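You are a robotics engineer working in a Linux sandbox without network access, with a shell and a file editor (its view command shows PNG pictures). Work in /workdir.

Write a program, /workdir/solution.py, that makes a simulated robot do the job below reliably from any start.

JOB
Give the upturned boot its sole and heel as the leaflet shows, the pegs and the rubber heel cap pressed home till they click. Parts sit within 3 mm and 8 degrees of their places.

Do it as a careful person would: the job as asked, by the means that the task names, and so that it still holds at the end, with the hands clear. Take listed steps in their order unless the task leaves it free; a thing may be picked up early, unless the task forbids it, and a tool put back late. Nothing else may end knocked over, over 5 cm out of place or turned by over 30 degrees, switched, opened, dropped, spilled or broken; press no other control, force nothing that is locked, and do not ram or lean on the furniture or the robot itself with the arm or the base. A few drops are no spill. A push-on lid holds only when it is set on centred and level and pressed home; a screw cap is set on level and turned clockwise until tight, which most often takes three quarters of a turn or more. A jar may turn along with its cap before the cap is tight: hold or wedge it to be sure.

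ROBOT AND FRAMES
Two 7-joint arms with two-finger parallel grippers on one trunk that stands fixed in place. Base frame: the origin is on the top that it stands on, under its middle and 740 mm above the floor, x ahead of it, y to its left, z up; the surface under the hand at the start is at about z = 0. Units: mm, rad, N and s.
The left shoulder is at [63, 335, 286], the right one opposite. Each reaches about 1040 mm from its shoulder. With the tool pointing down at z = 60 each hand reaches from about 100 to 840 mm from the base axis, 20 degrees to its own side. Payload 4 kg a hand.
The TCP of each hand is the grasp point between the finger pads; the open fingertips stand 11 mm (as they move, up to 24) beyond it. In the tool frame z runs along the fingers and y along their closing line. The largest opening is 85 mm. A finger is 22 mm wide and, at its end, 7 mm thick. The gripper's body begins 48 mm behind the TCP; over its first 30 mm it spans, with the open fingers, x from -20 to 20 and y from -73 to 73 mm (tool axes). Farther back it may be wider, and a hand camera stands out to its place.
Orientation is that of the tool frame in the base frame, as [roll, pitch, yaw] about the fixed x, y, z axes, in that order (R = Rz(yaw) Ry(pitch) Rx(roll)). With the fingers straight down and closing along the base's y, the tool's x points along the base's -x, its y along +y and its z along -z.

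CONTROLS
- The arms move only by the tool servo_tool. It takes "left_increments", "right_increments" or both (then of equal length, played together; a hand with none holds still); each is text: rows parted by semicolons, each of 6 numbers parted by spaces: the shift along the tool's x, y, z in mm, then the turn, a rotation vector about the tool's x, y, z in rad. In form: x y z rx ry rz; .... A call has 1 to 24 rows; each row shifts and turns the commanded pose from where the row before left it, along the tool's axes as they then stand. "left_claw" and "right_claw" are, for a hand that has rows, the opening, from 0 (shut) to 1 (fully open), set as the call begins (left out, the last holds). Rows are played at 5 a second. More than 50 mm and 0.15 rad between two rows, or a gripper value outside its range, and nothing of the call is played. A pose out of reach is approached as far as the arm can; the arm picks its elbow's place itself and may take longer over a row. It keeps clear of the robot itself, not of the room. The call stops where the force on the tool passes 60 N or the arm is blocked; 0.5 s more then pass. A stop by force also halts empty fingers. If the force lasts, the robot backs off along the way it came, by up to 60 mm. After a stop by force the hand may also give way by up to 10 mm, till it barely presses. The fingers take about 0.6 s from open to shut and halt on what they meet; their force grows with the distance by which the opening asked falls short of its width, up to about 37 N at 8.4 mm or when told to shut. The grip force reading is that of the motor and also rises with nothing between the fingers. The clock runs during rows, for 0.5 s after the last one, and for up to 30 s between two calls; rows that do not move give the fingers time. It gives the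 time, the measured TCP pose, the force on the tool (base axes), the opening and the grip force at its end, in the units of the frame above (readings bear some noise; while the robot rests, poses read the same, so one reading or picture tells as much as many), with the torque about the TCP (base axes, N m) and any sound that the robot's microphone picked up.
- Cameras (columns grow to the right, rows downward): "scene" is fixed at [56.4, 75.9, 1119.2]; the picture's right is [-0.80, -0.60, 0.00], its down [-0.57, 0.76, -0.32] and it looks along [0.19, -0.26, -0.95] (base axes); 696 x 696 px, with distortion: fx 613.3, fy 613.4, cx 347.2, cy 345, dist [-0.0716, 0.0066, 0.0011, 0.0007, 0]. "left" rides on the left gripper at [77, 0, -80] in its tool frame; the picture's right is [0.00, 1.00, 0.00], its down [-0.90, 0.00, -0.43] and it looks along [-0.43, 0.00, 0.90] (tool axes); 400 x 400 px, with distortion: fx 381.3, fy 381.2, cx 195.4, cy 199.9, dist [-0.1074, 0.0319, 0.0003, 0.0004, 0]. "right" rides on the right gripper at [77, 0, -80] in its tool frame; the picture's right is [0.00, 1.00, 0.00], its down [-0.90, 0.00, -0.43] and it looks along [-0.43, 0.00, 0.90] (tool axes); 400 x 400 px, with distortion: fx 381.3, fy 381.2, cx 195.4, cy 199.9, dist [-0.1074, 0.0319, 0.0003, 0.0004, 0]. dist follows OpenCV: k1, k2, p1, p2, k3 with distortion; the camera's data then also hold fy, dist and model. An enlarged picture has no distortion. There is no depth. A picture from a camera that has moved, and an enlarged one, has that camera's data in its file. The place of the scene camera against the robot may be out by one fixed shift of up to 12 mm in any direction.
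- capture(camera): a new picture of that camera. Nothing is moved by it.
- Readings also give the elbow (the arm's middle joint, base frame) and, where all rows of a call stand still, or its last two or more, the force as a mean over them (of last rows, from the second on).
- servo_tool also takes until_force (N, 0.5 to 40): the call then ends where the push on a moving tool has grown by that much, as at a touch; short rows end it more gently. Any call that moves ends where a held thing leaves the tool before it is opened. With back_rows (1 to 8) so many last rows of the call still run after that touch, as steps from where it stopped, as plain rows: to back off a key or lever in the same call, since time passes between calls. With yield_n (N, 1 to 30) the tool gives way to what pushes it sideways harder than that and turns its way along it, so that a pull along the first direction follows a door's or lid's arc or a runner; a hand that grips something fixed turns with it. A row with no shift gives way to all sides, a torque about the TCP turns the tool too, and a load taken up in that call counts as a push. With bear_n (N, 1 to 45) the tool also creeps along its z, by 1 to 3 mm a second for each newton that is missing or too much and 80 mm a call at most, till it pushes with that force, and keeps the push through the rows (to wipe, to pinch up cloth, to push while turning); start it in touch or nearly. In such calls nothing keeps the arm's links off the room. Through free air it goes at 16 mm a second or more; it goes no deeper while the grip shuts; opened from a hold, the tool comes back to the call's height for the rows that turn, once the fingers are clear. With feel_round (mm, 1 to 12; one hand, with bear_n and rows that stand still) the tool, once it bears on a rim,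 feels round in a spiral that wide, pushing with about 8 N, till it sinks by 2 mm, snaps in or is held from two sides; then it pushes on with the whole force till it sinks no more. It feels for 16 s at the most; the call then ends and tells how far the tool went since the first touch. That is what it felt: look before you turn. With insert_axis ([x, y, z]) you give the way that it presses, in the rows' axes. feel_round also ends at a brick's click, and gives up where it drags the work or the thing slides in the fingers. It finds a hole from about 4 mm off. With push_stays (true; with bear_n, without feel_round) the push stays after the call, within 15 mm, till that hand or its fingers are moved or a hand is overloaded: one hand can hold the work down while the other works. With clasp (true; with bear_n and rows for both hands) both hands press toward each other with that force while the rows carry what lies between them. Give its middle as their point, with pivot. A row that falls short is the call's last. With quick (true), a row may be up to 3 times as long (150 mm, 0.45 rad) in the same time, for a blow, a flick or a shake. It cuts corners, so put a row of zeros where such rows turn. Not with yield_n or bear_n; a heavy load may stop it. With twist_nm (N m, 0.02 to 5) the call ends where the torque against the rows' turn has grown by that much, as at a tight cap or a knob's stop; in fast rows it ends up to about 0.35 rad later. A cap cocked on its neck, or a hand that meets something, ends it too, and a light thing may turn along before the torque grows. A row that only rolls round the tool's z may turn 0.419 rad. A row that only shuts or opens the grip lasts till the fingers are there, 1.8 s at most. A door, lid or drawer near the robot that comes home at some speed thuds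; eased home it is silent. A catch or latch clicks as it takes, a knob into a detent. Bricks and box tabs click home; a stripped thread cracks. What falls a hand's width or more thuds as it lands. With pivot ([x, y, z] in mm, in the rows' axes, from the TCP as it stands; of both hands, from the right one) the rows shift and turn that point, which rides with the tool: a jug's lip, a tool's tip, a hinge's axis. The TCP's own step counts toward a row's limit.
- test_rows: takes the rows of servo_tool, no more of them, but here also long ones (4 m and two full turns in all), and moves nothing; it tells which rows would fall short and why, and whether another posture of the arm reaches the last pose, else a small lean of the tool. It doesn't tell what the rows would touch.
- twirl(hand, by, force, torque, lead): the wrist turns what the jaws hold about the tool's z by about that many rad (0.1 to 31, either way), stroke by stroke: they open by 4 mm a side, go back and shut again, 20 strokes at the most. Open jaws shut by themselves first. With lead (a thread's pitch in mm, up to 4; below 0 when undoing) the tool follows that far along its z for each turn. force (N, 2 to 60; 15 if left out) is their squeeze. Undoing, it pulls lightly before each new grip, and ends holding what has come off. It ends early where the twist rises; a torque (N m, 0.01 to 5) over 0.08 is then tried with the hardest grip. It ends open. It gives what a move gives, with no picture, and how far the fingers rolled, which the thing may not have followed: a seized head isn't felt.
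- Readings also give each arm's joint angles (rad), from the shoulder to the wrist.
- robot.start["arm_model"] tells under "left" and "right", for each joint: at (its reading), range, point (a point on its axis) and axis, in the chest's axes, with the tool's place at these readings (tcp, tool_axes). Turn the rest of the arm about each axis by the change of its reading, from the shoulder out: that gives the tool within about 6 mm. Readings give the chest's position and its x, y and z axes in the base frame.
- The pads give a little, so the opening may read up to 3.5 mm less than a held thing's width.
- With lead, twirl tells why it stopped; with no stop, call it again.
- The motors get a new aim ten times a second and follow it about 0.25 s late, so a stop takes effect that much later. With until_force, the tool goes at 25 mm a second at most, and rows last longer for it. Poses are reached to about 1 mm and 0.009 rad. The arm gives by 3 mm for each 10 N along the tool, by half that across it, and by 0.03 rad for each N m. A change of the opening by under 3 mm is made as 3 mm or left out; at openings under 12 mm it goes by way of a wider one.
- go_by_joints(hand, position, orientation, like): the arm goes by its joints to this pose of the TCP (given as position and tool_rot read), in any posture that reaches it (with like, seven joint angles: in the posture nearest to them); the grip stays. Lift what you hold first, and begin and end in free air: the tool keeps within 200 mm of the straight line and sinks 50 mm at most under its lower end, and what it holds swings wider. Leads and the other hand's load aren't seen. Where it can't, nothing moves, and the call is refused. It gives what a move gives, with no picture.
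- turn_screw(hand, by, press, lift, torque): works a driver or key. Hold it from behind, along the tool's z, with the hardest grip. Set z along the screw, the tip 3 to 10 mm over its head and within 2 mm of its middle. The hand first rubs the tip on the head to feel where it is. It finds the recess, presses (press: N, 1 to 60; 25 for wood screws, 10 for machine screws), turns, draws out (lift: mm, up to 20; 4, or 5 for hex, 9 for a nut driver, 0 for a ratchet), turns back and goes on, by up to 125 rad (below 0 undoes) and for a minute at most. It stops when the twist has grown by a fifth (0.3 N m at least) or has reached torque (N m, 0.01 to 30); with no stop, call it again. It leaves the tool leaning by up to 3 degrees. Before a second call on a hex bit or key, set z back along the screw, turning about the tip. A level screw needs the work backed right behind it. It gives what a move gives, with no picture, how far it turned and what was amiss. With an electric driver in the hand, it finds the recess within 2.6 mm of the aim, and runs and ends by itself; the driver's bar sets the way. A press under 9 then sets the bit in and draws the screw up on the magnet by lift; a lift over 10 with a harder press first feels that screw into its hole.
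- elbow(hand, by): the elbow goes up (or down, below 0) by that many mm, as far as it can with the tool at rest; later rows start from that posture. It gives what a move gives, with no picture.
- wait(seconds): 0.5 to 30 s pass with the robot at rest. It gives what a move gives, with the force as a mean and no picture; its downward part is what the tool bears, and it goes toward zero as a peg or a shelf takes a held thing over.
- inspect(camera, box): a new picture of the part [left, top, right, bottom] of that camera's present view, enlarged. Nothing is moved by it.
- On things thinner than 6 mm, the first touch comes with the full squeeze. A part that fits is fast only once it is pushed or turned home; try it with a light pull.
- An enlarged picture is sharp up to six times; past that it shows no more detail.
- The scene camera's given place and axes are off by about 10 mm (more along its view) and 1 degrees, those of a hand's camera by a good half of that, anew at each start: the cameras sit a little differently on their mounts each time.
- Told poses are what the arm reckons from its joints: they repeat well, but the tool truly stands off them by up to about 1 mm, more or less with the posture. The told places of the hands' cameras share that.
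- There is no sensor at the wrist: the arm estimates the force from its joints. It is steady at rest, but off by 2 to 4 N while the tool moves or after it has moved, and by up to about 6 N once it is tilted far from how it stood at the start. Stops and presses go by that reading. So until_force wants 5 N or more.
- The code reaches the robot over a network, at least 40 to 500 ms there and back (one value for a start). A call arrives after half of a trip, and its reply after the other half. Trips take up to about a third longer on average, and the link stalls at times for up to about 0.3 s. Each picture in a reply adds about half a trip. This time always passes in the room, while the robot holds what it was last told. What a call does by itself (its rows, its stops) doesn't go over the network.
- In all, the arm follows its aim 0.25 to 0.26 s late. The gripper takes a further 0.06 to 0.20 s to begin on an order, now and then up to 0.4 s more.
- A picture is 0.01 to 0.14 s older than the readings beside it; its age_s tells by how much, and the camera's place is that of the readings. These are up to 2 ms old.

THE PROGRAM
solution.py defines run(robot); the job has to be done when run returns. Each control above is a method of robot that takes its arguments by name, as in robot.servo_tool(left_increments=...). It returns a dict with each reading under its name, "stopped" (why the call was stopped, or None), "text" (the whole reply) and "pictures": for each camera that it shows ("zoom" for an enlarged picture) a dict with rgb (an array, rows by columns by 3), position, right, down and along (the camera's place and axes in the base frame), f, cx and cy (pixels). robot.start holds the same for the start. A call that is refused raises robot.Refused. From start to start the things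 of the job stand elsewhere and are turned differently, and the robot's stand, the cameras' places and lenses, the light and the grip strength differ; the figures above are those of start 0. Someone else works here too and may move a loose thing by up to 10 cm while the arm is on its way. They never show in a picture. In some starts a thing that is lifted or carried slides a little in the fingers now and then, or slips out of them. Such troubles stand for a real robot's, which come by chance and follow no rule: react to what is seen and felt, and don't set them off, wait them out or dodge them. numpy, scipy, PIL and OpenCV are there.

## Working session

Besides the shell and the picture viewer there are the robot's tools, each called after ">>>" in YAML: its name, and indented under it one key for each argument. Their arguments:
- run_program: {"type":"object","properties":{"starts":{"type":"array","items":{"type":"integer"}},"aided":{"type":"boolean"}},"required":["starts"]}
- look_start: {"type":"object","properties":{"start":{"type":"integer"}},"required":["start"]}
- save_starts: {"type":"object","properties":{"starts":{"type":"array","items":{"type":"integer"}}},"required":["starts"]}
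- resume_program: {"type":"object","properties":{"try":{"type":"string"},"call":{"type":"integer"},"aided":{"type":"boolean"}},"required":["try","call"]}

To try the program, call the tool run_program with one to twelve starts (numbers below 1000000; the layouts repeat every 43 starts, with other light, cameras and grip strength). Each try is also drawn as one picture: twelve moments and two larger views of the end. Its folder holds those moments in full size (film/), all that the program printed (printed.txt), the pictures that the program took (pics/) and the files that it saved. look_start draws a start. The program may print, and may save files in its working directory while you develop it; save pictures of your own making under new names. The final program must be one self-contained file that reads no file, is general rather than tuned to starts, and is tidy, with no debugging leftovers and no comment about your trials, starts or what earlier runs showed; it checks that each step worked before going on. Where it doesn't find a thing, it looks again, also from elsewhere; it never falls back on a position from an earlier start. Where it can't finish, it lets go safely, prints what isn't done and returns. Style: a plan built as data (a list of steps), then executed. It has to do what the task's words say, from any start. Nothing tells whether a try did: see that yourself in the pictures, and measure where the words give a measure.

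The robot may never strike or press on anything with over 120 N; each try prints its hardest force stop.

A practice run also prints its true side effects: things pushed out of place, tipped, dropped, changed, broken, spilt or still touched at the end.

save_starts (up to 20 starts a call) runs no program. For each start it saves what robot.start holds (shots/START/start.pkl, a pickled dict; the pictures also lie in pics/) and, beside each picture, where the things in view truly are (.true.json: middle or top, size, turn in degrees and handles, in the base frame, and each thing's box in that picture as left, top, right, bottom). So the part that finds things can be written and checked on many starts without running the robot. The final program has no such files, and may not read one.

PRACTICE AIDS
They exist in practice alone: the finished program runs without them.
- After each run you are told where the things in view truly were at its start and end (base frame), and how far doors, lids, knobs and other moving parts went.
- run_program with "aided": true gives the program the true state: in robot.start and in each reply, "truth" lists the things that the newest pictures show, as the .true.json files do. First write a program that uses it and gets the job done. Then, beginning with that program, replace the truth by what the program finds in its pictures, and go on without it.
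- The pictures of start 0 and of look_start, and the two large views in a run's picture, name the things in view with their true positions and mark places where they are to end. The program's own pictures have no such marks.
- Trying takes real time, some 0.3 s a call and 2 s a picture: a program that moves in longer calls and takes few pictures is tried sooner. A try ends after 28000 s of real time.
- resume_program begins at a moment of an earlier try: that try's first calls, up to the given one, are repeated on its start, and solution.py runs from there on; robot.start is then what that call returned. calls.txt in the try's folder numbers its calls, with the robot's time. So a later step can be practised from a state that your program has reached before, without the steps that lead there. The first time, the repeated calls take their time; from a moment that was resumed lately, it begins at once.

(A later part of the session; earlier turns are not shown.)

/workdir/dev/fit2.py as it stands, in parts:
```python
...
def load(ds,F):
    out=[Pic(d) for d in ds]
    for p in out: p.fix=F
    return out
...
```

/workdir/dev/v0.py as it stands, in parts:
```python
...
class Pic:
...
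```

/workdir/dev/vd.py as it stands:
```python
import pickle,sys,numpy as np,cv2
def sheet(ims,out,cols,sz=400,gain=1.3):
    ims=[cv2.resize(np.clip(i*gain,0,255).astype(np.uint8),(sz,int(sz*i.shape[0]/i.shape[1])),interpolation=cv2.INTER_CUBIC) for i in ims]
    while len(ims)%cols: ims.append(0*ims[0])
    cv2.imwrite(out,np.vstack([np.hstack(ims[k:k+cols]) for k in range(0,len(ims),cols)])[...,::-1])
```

View /workdir/pics/a.png

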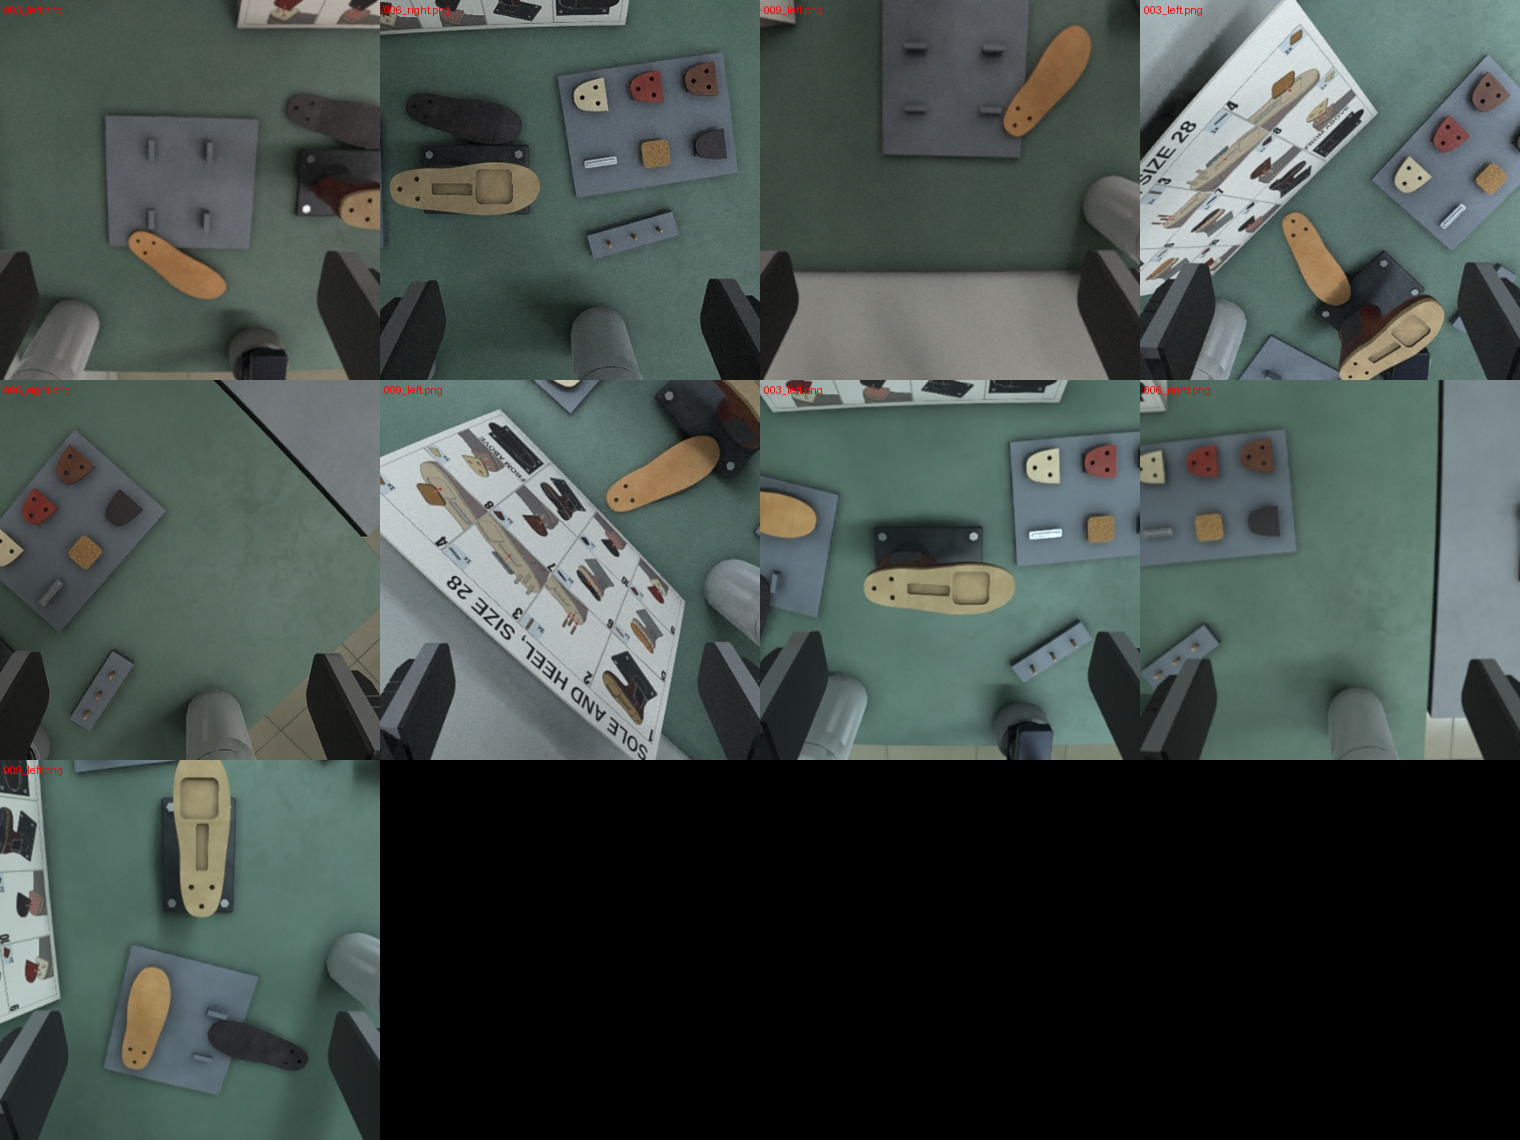

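View /workdir/pics/b.png

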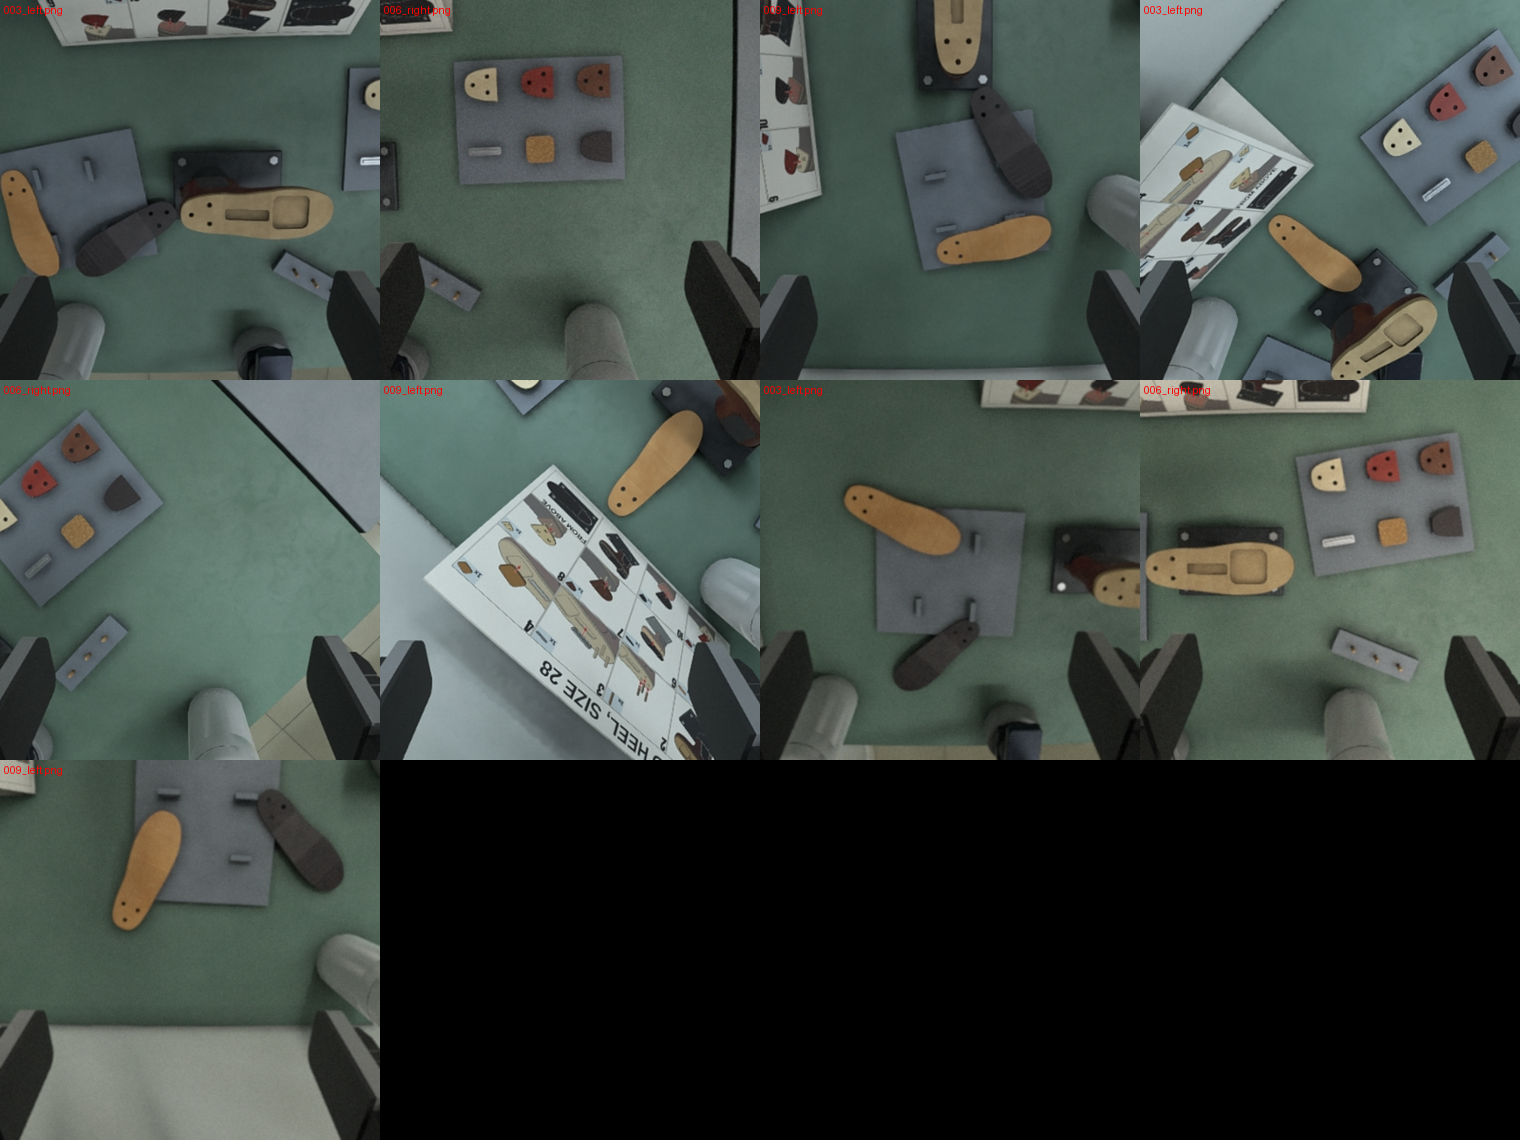

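```bash
cd /workdir; cat > dev/colstat.py <<'E'
import sys; sys.path.insert(0,'dev')
from v0 import *
import json,collections
np.set_printoptions(linewidth=200,suppress=True,precision=2)
S=collections.defaultdict(list); G=[]
for n in list(range(47)):
    st=pickle.load(open(f'shots/{n}/start.pkl','rb'))
    for cam in ('left','right','scene'):
        p=Pic(st['pictures'][cam]); L=np.log(cv2.GaussianBlur(p.rgb,(0,0),1.0)+4)
        m=(L[...,1]-L[...,0]>0.15)&(L[...,1]-L[...,2]>0.04)
        if m.mean()<0.08: print('little green',n,cam,m.mean().round(2)); continue
        g=np.median(L[m],0); G.append([g[0]-g[1],g[2]-g[1],g[1]])
        if cam=='scene': continue
        for t in json.load(open(f'shots/{n}/pics/000_{cam}.true.json'))['things']:
            if 'box' not in t: continue
            b=t['box']
            if min(b)<3 or max(b)>396 : continue
            u,v=(b[0]+b[2])//2,(b[1]+b[3])//2
            if v>240: continue
            c=np.median(L[v-2:v+3,u-2:u+3].reshape(-1,3),0)-g
            S[t['name']].append([c[0]-c[1],c[2]-c[1],c[1]])
print('green',np.percentile(G,[0,5,50,95,100],axis=0).T)
for k,v in S.items():
    if len(v)>3: print(k,len(v),*np.percentile(v,[5,25,50,75,95],axis=0).T)
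E
python3 dev/colstat.py
python3 - <<'E'
import sys; sys.path.insert(0,'/workdir/dev')
import pickle
from vd import sheet
D=pickle.load(open('/workdir/runs/008_start17/data.pkl','rb')); E=pickle.load(open('/workdir/runs/009_start17/data.pkl','rb'))
print({k:len(v) for k,v in D.items()},{k:len(v) for k,v in E.items()})
sheet([d['rgb'] for d in D['bootside']+E['mast']+E['rack']][:12],'/workdir/pics/a.png',4,380)
E
```

```text
little green 5 left 0.02
little green 12 scene 0.07
little green 14 left 0.08
little green 14 right 0.07
little green 16 left 0.0
little green 16 right 0.01
little green 16 scene 0.0
little green 17 left 0.0
little green 18 right 0.0
little green 24 left 0.03
little green 37 left 0.07
little green 38 left 0.0
little green 38 right 0.04
little green 38 scene 0.04
green [[-0.33 -0.27 -0.21 -0.17 -0.16]
 [-0.18 -0.16 -0.11 -0.05 -0.05]
 [ 4.27  4.37  4.55  4.75  4.87]]
brown heel lift 40 [0.56 0.58 0.58 0.59 0.61] [-0.11 -0.1  -0.09 -0.08 -0.07] [-0.71 -0.56 -0.53 -0.5  -0.45]
cream heel lift 40 [0.26 0.27 0.27 0.28 0.29] [-0.11 -0.1  -0.09 -0.08 -0.07] [0.3  0.41 0.46 0.54 0.6 ]
red heel lift 40 [0.92 0.96 0.98 0.99 1.01] [-0.01 -0.    0.01  0.02  0.03] [-0.87 -0.74 -0.66 -0.63 -0.52]
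steel shank 26 [0.16 0.17 0.17 0.18 0.18] [0.1  0.11 0.12 0.13 0.14] [-0.01  0.06  0.14  0.48  0.68]
cork filler 25 [0.45 0.46 0.46 0.47 0.48] [-0.31 -0.3  -0.3  -0.29 -0.29] [-0.1  -0.02  0.01  0.06  0.15]
rubber heel cap 32 [0.25 0.26 0.27 0.28 0.29] [0.11 0.12 0.12 0.13 0.14] [-0.83 -0.74 -0.69 -0.66 -0.58]
heel board 14 [0.13 0.14 0.14 0.15 0.15] [0.16 0.16 0.16 0.17 0.18] [-0.2  -0.14 -0.1  -0.05  0.02]
beech peg 10 [0.3  0.31 0.32 0.33 0.36] [-0.11 -0.09 -0.08 -0.07 -0.06] [-0.27 -0.21 -0.13 -0.03  0.01]
{'boot': 48, 'bootside': 4, 'board': 5, 'brown': 5, 'cream': 5, 'red': 5, 'shank': 5, 'cork': 5, 'cap': 5, 'pegs': 6, 'midsole': 15, 'touch': 7} {'boot': 12, 'fingers': 10, 'mast': 3, 'outsole': 15, 'rack': 6, 'lboot': 14}
```

View /workdir/pics/a.png

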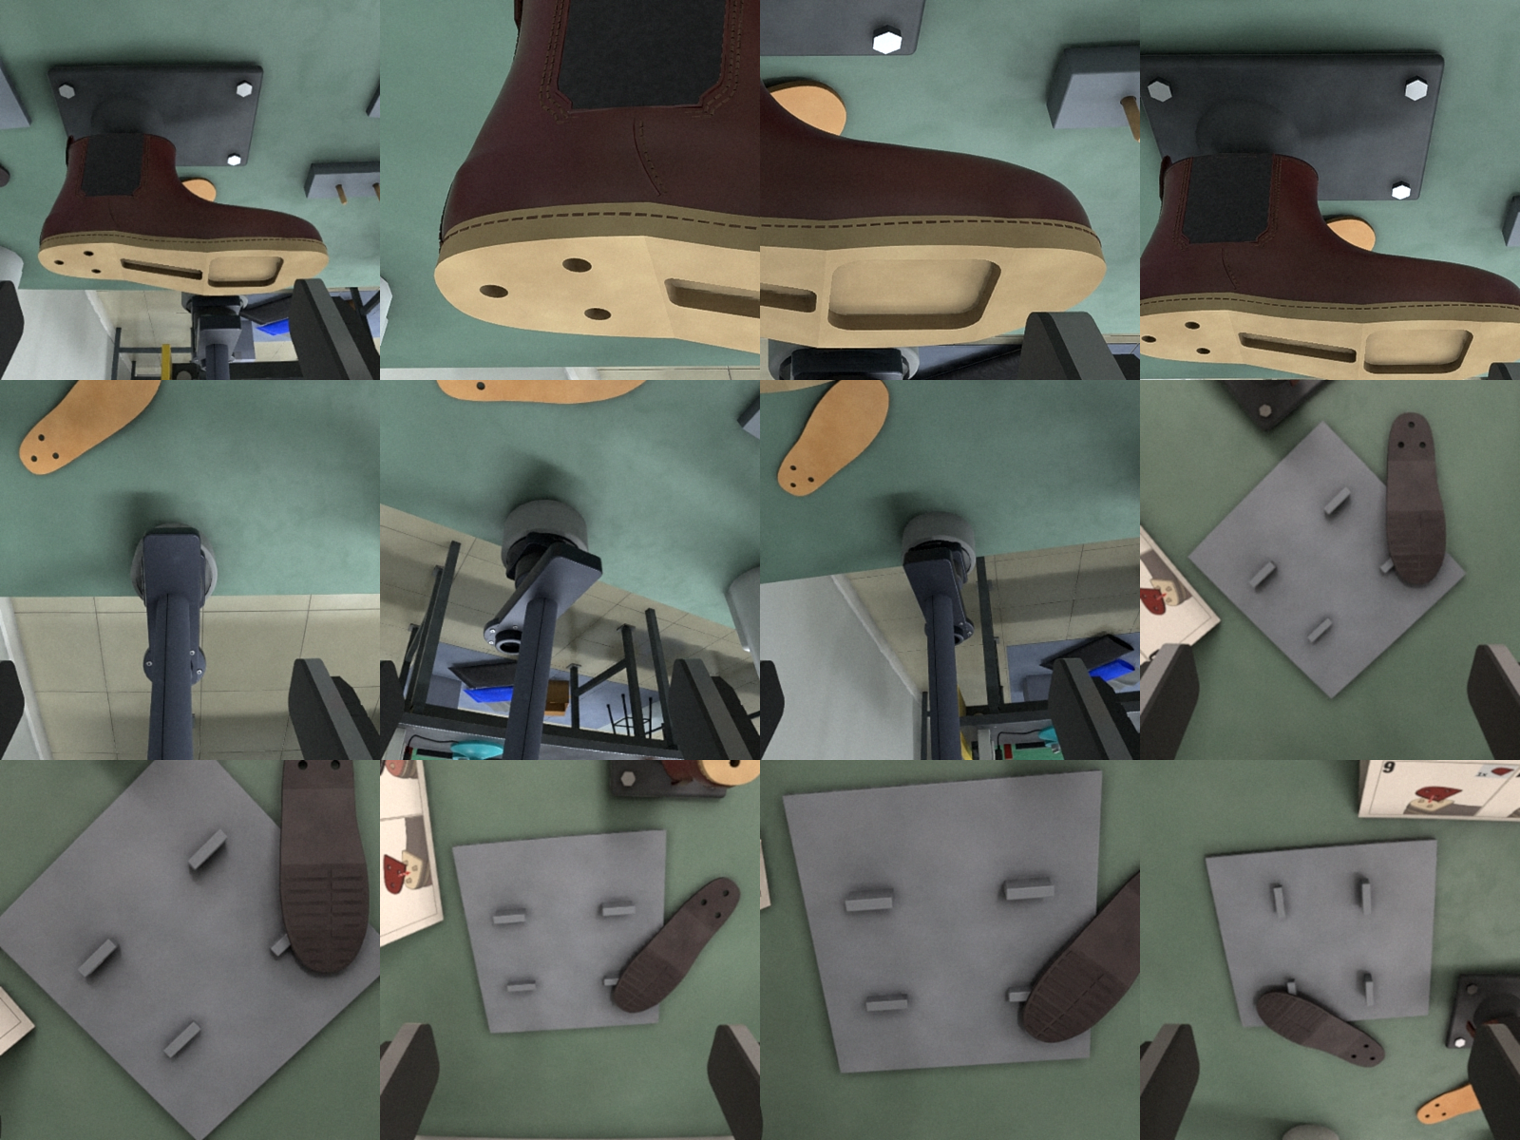

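```bash
cd /workdir; python3 - <<'E'
import sys; sys.path.insert(0,'/workdir/dev')
import pickle
from vd import sheet
D=pickle.load(open('/workdir/runs/008_start17/data.pkl','rb')); E=pickle.load(open('/workdir/runs/009_start17/data.pkl','rb'))
sheet([d['rgb'] for d in D['pegs']+E['fingers'][:6]+D['shank'][1:4]+D['cap'][1:4]],'/workdir/pics/a.png',6,300)
for d in D['pegs']: print(d['position'],d['along'],d['f'],d['kind'])
print([ (d['kind'],d.get('w')) for d in E['fingers']],E['fingers'][0].keys())
E
```

```text
[242.2 -27.2 177.1] [ 0.0008 -0.6478 -0.7619] 381.3 right
[242.2 -27.2 177. ] [ 7.000e-04 -6.478e-01 -7.619e-01] 2236.6 zoom
[ 371.1 -156.7  177.4] [-0.6493 -0.001  -0.7605] 381.3 right
[ 371.1 -156.7  177.4] [-0.6493 -0.001  -0.7605] 2236.6 zoom
[ 423.4 -156.5  108.3] [-9.100e-01 -3.000e-04 -4.147e-01] 381.3 right
[ 423.4 -156.5  108.3] [-9.100e-01 -3.000e-04 -4.146e-01] 2239.5 zoom
[('right', None), ('zoom', None), ('right', None), ('zoom', None), ('right', None), ('zoom', None), ('right', None), ('zoom', None), ('right', None), ('zoom', None)] dict_keys(['position', 'right', 'down', 'along', 'f', 'cx', 'cy', 'fy', 'dist', 'model', 'age_s', 'rgb', 'kind', 'T', 'width'])
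```

View /workdir/pics/a.png

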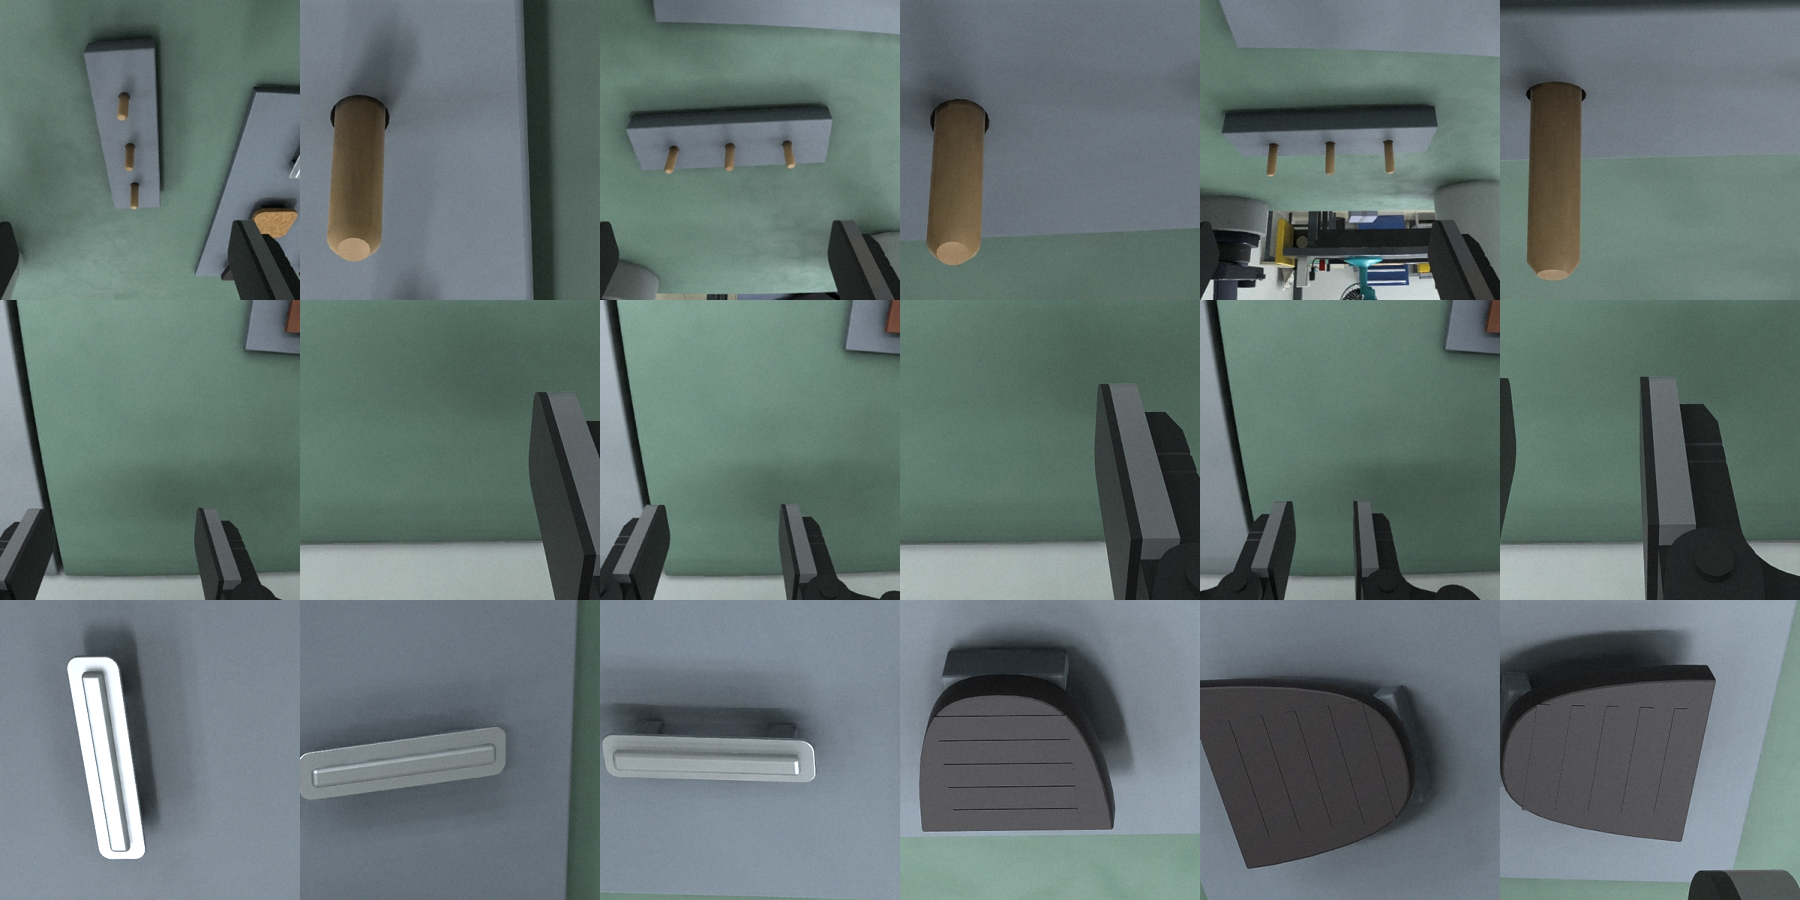

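```bash
cd /workdir; cat > dev/truth.py <<'E'
import json,numpy as np
def truth(n):
    T={}
    for cam in ('scene','left','right'):
        pegs=[]
        for t in json.load(open(f'/workdir/shots/{n%43}/pics/000_{cam}.true.json'))['things']:
            if t['name']=='beech peg': pegs.append(t)
            else: T[t['name']]=t
        if len(pegs)>len(T.get('pegs',[])): T['pegs']=pegs
    return T
if __name__=='__main__':
  for n in range(43):
    T=truth(n); L=T.get('leaflet'); s=f'{n:2d} '
    if L:
        a=np.radians(L['yaw']+90); nv=np.array([np.cos(a),np.sin(a)]); lv=np.array([-nv[1],nv[0]]); c=np.array(L['centre'][:2])-96*nv
        s+='L(%d,%d,%d) '%(*c,L['yaw'])
        for k in ('leather midsole','rubber outsole'):
            t=T.get(k)
            if not t: s+='   -   '; continue
            d=np.array([np.cos(np.radians(t['yaw'])),np.sin(np.radians(t['yaw']))]); w=np.array(t['centre'][:2])-22*d
            s+=' | w(%4d,%4d) rel(%4d,%4d) y%4d t%2d z%2d'%(*w,(w-c)@nv,(w-c)@lv,t['yaw'],t['tilt'],t['centre'][2])
        t=T.get('cream heel lift')
        if t: w=np.array(t['centre'][:2]); s+=' | cream(%d,%d)'%((w-c)@nv,(w-c)@lv)
        if 'pegs' in T: s+=' peg(%d,%d)'%tuple(T['pegs'][0]['centre'][:2])
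    print(s)
E
python3 dev/truth.py
```

```text
 0 L(534,-69,-85)  | w( 384, 220) rel(-123, 301) y-173 t 2 z14 | w( 138, 114) rel(-377, 218) y-108 t11 z 9 | cream(-92,-284) peg(216,-394)
 1 L(463,227,-88)  | w( 169, 245) rel(-292,  27) y  91 t 2 z 5 | w( 180,  81) rel(-287,-136) y-169 t 6 z12 | cream(-37,-354) peg(202,-35)
 2 L(551,-155,-89)  | w( 189, 158) rel(-356, 320) y-127 t 8 z10 | w( 420, -93) rel(-129,  64) y-104 t 2 z 6 | cream(-110,-154)
 3 L(495,-34,-92)    -    | w( 193, 282) rel(-312, 306) y -58 t 1 z 9 | cream(-71,-158) peg(189,-225)
 4 L(552,66,-90)  | w( 214, 292) rel(-337, 226) y   1 t 1 z 8 | w( 387,  47) rel(-164, -18) y  -3 t 7 z13 | cream(-100,-247) peg(156,-71)
 5 L(486,-47,-85)  | w( 383, 147) rel( -85, 203) y -84 t26 z23 | w( 172,  99) rel(-300, 173) y 109 t 9 z 9 | cream(-30,-294) peg(158,-220)
 6 L(540,51,-94)  | w( 238, 367) rel(-322, 293) y-177 t11 z16 | w( 130, 175) rel(-417,  94) y -38 t 2 z 6 | cream(-87,-219)
 7 L(286,204,-45)  | w( 206, 163) rel( -85,  27) y-152 t 1 z 9 | w(-149,  84) rel(-392, 223) y-152 t 6 z11 | cream(-108,-174) peg(72,-124)
 8 L(549,16,-92)  | w( 463,  38) rel( -86,  18) y-106 t 2 z 5 | w( 119, 202) rel(-435, 171) y  11 t11 z18 | cream(-71,-257) peg(134,-110)
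 9 L(550,185,-89)  | w( 408, 447) rel(-136, 264) y-105 t 0 z25 | w( 189, 491) rel(-354, 312) y -23 t 1 z 9 | cream(-92,-185) peg(133,-7)
10 L(493,158,-90)  | w( 276, 255) rel(-216,  97) y  -6 t 2 z 5 | w( 217, 507) rel(-275, 349) y -94 t 1 z15 | cream(-82,-179) peg(141,20)
11 L(471,85,-90)  | w( 291, 434) rel(-179, 349) y -80 t 1 z15 | w( 316, 154) rel(-154,  69) y  94 t 9 z18 | cream(-76,-203)
12 L(537,98,-89)  | w( 280, 392) rel(-251, 299) y-167 t 0 z15 | w( 247, 212) rel(-287, 118) y 121 t 4 z24 | cream(-87,-255)
13 L(495,88,-90)  | w( 121, 109) rel(-373,  21) y  12 t 1 z 7 | w( 356,  95) rel(-138,   7) y  51 t 4 z14 | cream(-96,-301) peg(76,-158)
14 L(475,87,-94)  | w( 371, 279) rel(-116, 183) y  97 t 6 z11 | w(  81, 159) rel(-397,  44) y -38 t 1 z 7 | cream(-45,-302) peg(205,-214)
15 L(528,213,-84)  | w( 179, 161) rel(-352, -16) y  86 t 2 z 5 | w( 170, 436) rel(-333, 258) y  -9 t 9 z12 | cream(-101,-273) peg(251,-26)
16 L(495,67,-90)  | w( 401, 233) rel( -93, 166) y-166 t 7 z11 | w( 148, 150) rel(-346,  83) y -95 t 2 z 6 | cream(-67,-180) peg(99,-39)
17 L(545,67,-90)  | w( 161, 108) rel(-383,  41) y -56 t 2 z 5 | w( 278, 290) rel(-266, 223) y  52 t 4 z12 | cream(-72,-236) peg(240,-117)
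18 L(545,-6,-91)  | w( 483,  89) rel( -62,  94) y  97 t 1 z 8 | w( 264, 158) rel(-283, 160) y   1 t 1 z 9 | cream(-69,-194) peg(275,-150)
19 L(537,202,-90)  | w( 403, 482) rel(-133, 280) y-128 t 4 z13 | w( 247, 214) rel(-289,  12) y 101 t18 z15 | cream(-69,-297) peg(136,-11)
20 L(550,68,-89)  | w( 366, 309) rel(-179, 244) y -86 t24 z23 | w( 183,  33) rel(-367, -28) y  18 t 1 z10 | cream(-75,-256) peg(240,-86)
21 L(536,177,-91)  | w( 305, 501) rel(-236, 319) y 101 t10 z18 | w( 251, 305) rel(-286, 123) y 169 t 2 z 6 | cream(-61,-182)
22 L(498,24,-89)  | w( 429, 414) rel( -62, 391) y  63 t15 z17 | w( 269, 338) rel(-222, 318) y-126 t 9 z16 | cream(-85,-111)
23 L(552,112,-91)  | w( 219, 323) rel(-336, 205) y  77 t10 z 9 | w( 186,  25) rel(-364, -93) y  18 t 1 z10 | cream(-76,-222) peg(205,-156)
24 L(452,17,-89)  | w( 322, 107) rel(-128,  92) y 120 t 1 z 7 | w( 121, 108) rel(-328,  96) y-174 t 7 z12 | cream(-110,-89) peg(125,-201)
25 L(545,67,-90)  | w( 510, 379) rel( -34, 312) y 146 t 5 z12 | w( 227, 323) rel(-317, 256) y -94 t 2 z 6 | cream(-60,-194)
26 L(497,54,-91)  | w( 286, 394) rel(-216, 335) y-140 t10 z18 | w( 121,   6) rel(-374, -55) y  72 t 2 z 6 | cream(-57,-231) peg(200,-152)
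27 L(491,69,-89)  | w( 335, 196) rel(-152, 129) y  82 t27 z21 | w( 149,  29) rel(-342, -34) y -61 t 1 z10 | cream(-100,-250) peg(100,-152)
28 L(546,121,-91)  | w( 471, 321) rel( -77, 198) y-116 t11 z14 | w( 296, 403) rel(-254, 277) y-132 t14 z15 | cream(-94,-306) peg(238,-123)
29 L(545,74,-88)  | w( 446,  50) rel( -99, -20) y-136 t 5 z11 | w( 240, 217) rel(-299, 153) y 135 t 6 z11 | cream(-94,-233) peg(145,-105)
30 L(545,268,-92)  | w( 227, 169) rel(-314,-110) y  93 t 2 z 5 | w( 444, 251) rel( -99, -20) y-173 t 2 z11 | cream(-69,-319) peg(219,-81)
31 L(537,58,-90)  | w( 354, 375) rel(-182, 317) y -83 t15 z22 | w( 172, 206) rel(-364, 148) y  -9 t 1 z 9 | cream(-68,-223)
32 L(477,-38,-90)  | w( 306, 336) rel(-170, 374) y  26 t 0 z15 | w( 146,  84) rel(-330, 122) y-112 t 2 z 6 | cream(-87,-159)
33 L(196,288,-44)  | w( 209, 158) rel( -84, -99) y-131 t 1 z 9 | w(-152, 167) rel(-329, 166) y  46 t13 z18 | cream(-65,-328)
34 L(499,204,-89)  | w( 421, 439) rel( -73, 236) y 104 t13 z13 | w( 223, 454) rel(-271, 255) y-157 t10 z14 | cream(-16,-281) peg(162,-7)
35 L(543,73,-91)  | w( 442, 138) rel(-101,  62) y-143 t 1 z 9 | w( 247, 200) rel(-297, 121) y  76 t 4 z 9 | cream(-80,-233) peg(134,-51)
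36 L(547,61,-92)  | w( 494, 349) rel( -63, 285) y  98 t16 z14 | w( 269, 236) rel(-284, 165) y 120 t 8 z10 | cream(-65,-242) peg(208,-164)
37 L(545,67,-90)  | w( 488,  51) rel( -56, -15) y  93 t 2 z 5 | w( 137, 172) rel(-407, 105) y-132 t 5 z 9 | cream(-95,-215) peg(217,-71)
38 L(551,67,-89)  | w( 364, 373) rel(-180, 309) y  29 t10 z17 | w( 187,  72) rel(-363,  11) y 154 t 2 z 6 | cream(-82,-175) peg(174,-107)
39 L(550,160,-90)  | w( 407, 343) rel(-142, 183) y   7 t 3 z12 | w( 295, 474) rel(-254, 314) y  96 t16 z17 | cream(-102,-201) peg(244,-14)
40 L(497,267,-78)  | w( 361, 424) rel(-100, 182) y -85 t 0 z25 | w( 174, 431) rel(-281, 227) y  12 t 4 z13 | cream(-71,-259) peg(219,13)
41 L(550,-136,-89)  | w( 393, 209) rel(-150, 349) y-115 t 1 z15 | w( 164, 125) rel(-381, 269) y 133 t 7 z10 | cream(-104,-147) peg(182,-328)
42 L(550,2,-88)  | w( 305, 118) rel(-240, 123) y   5 t17 z12 | w( 206, 281) rel(-334, 290) y  -6 t10 z12 | cream(-70,-154) peg(185,-236)
```

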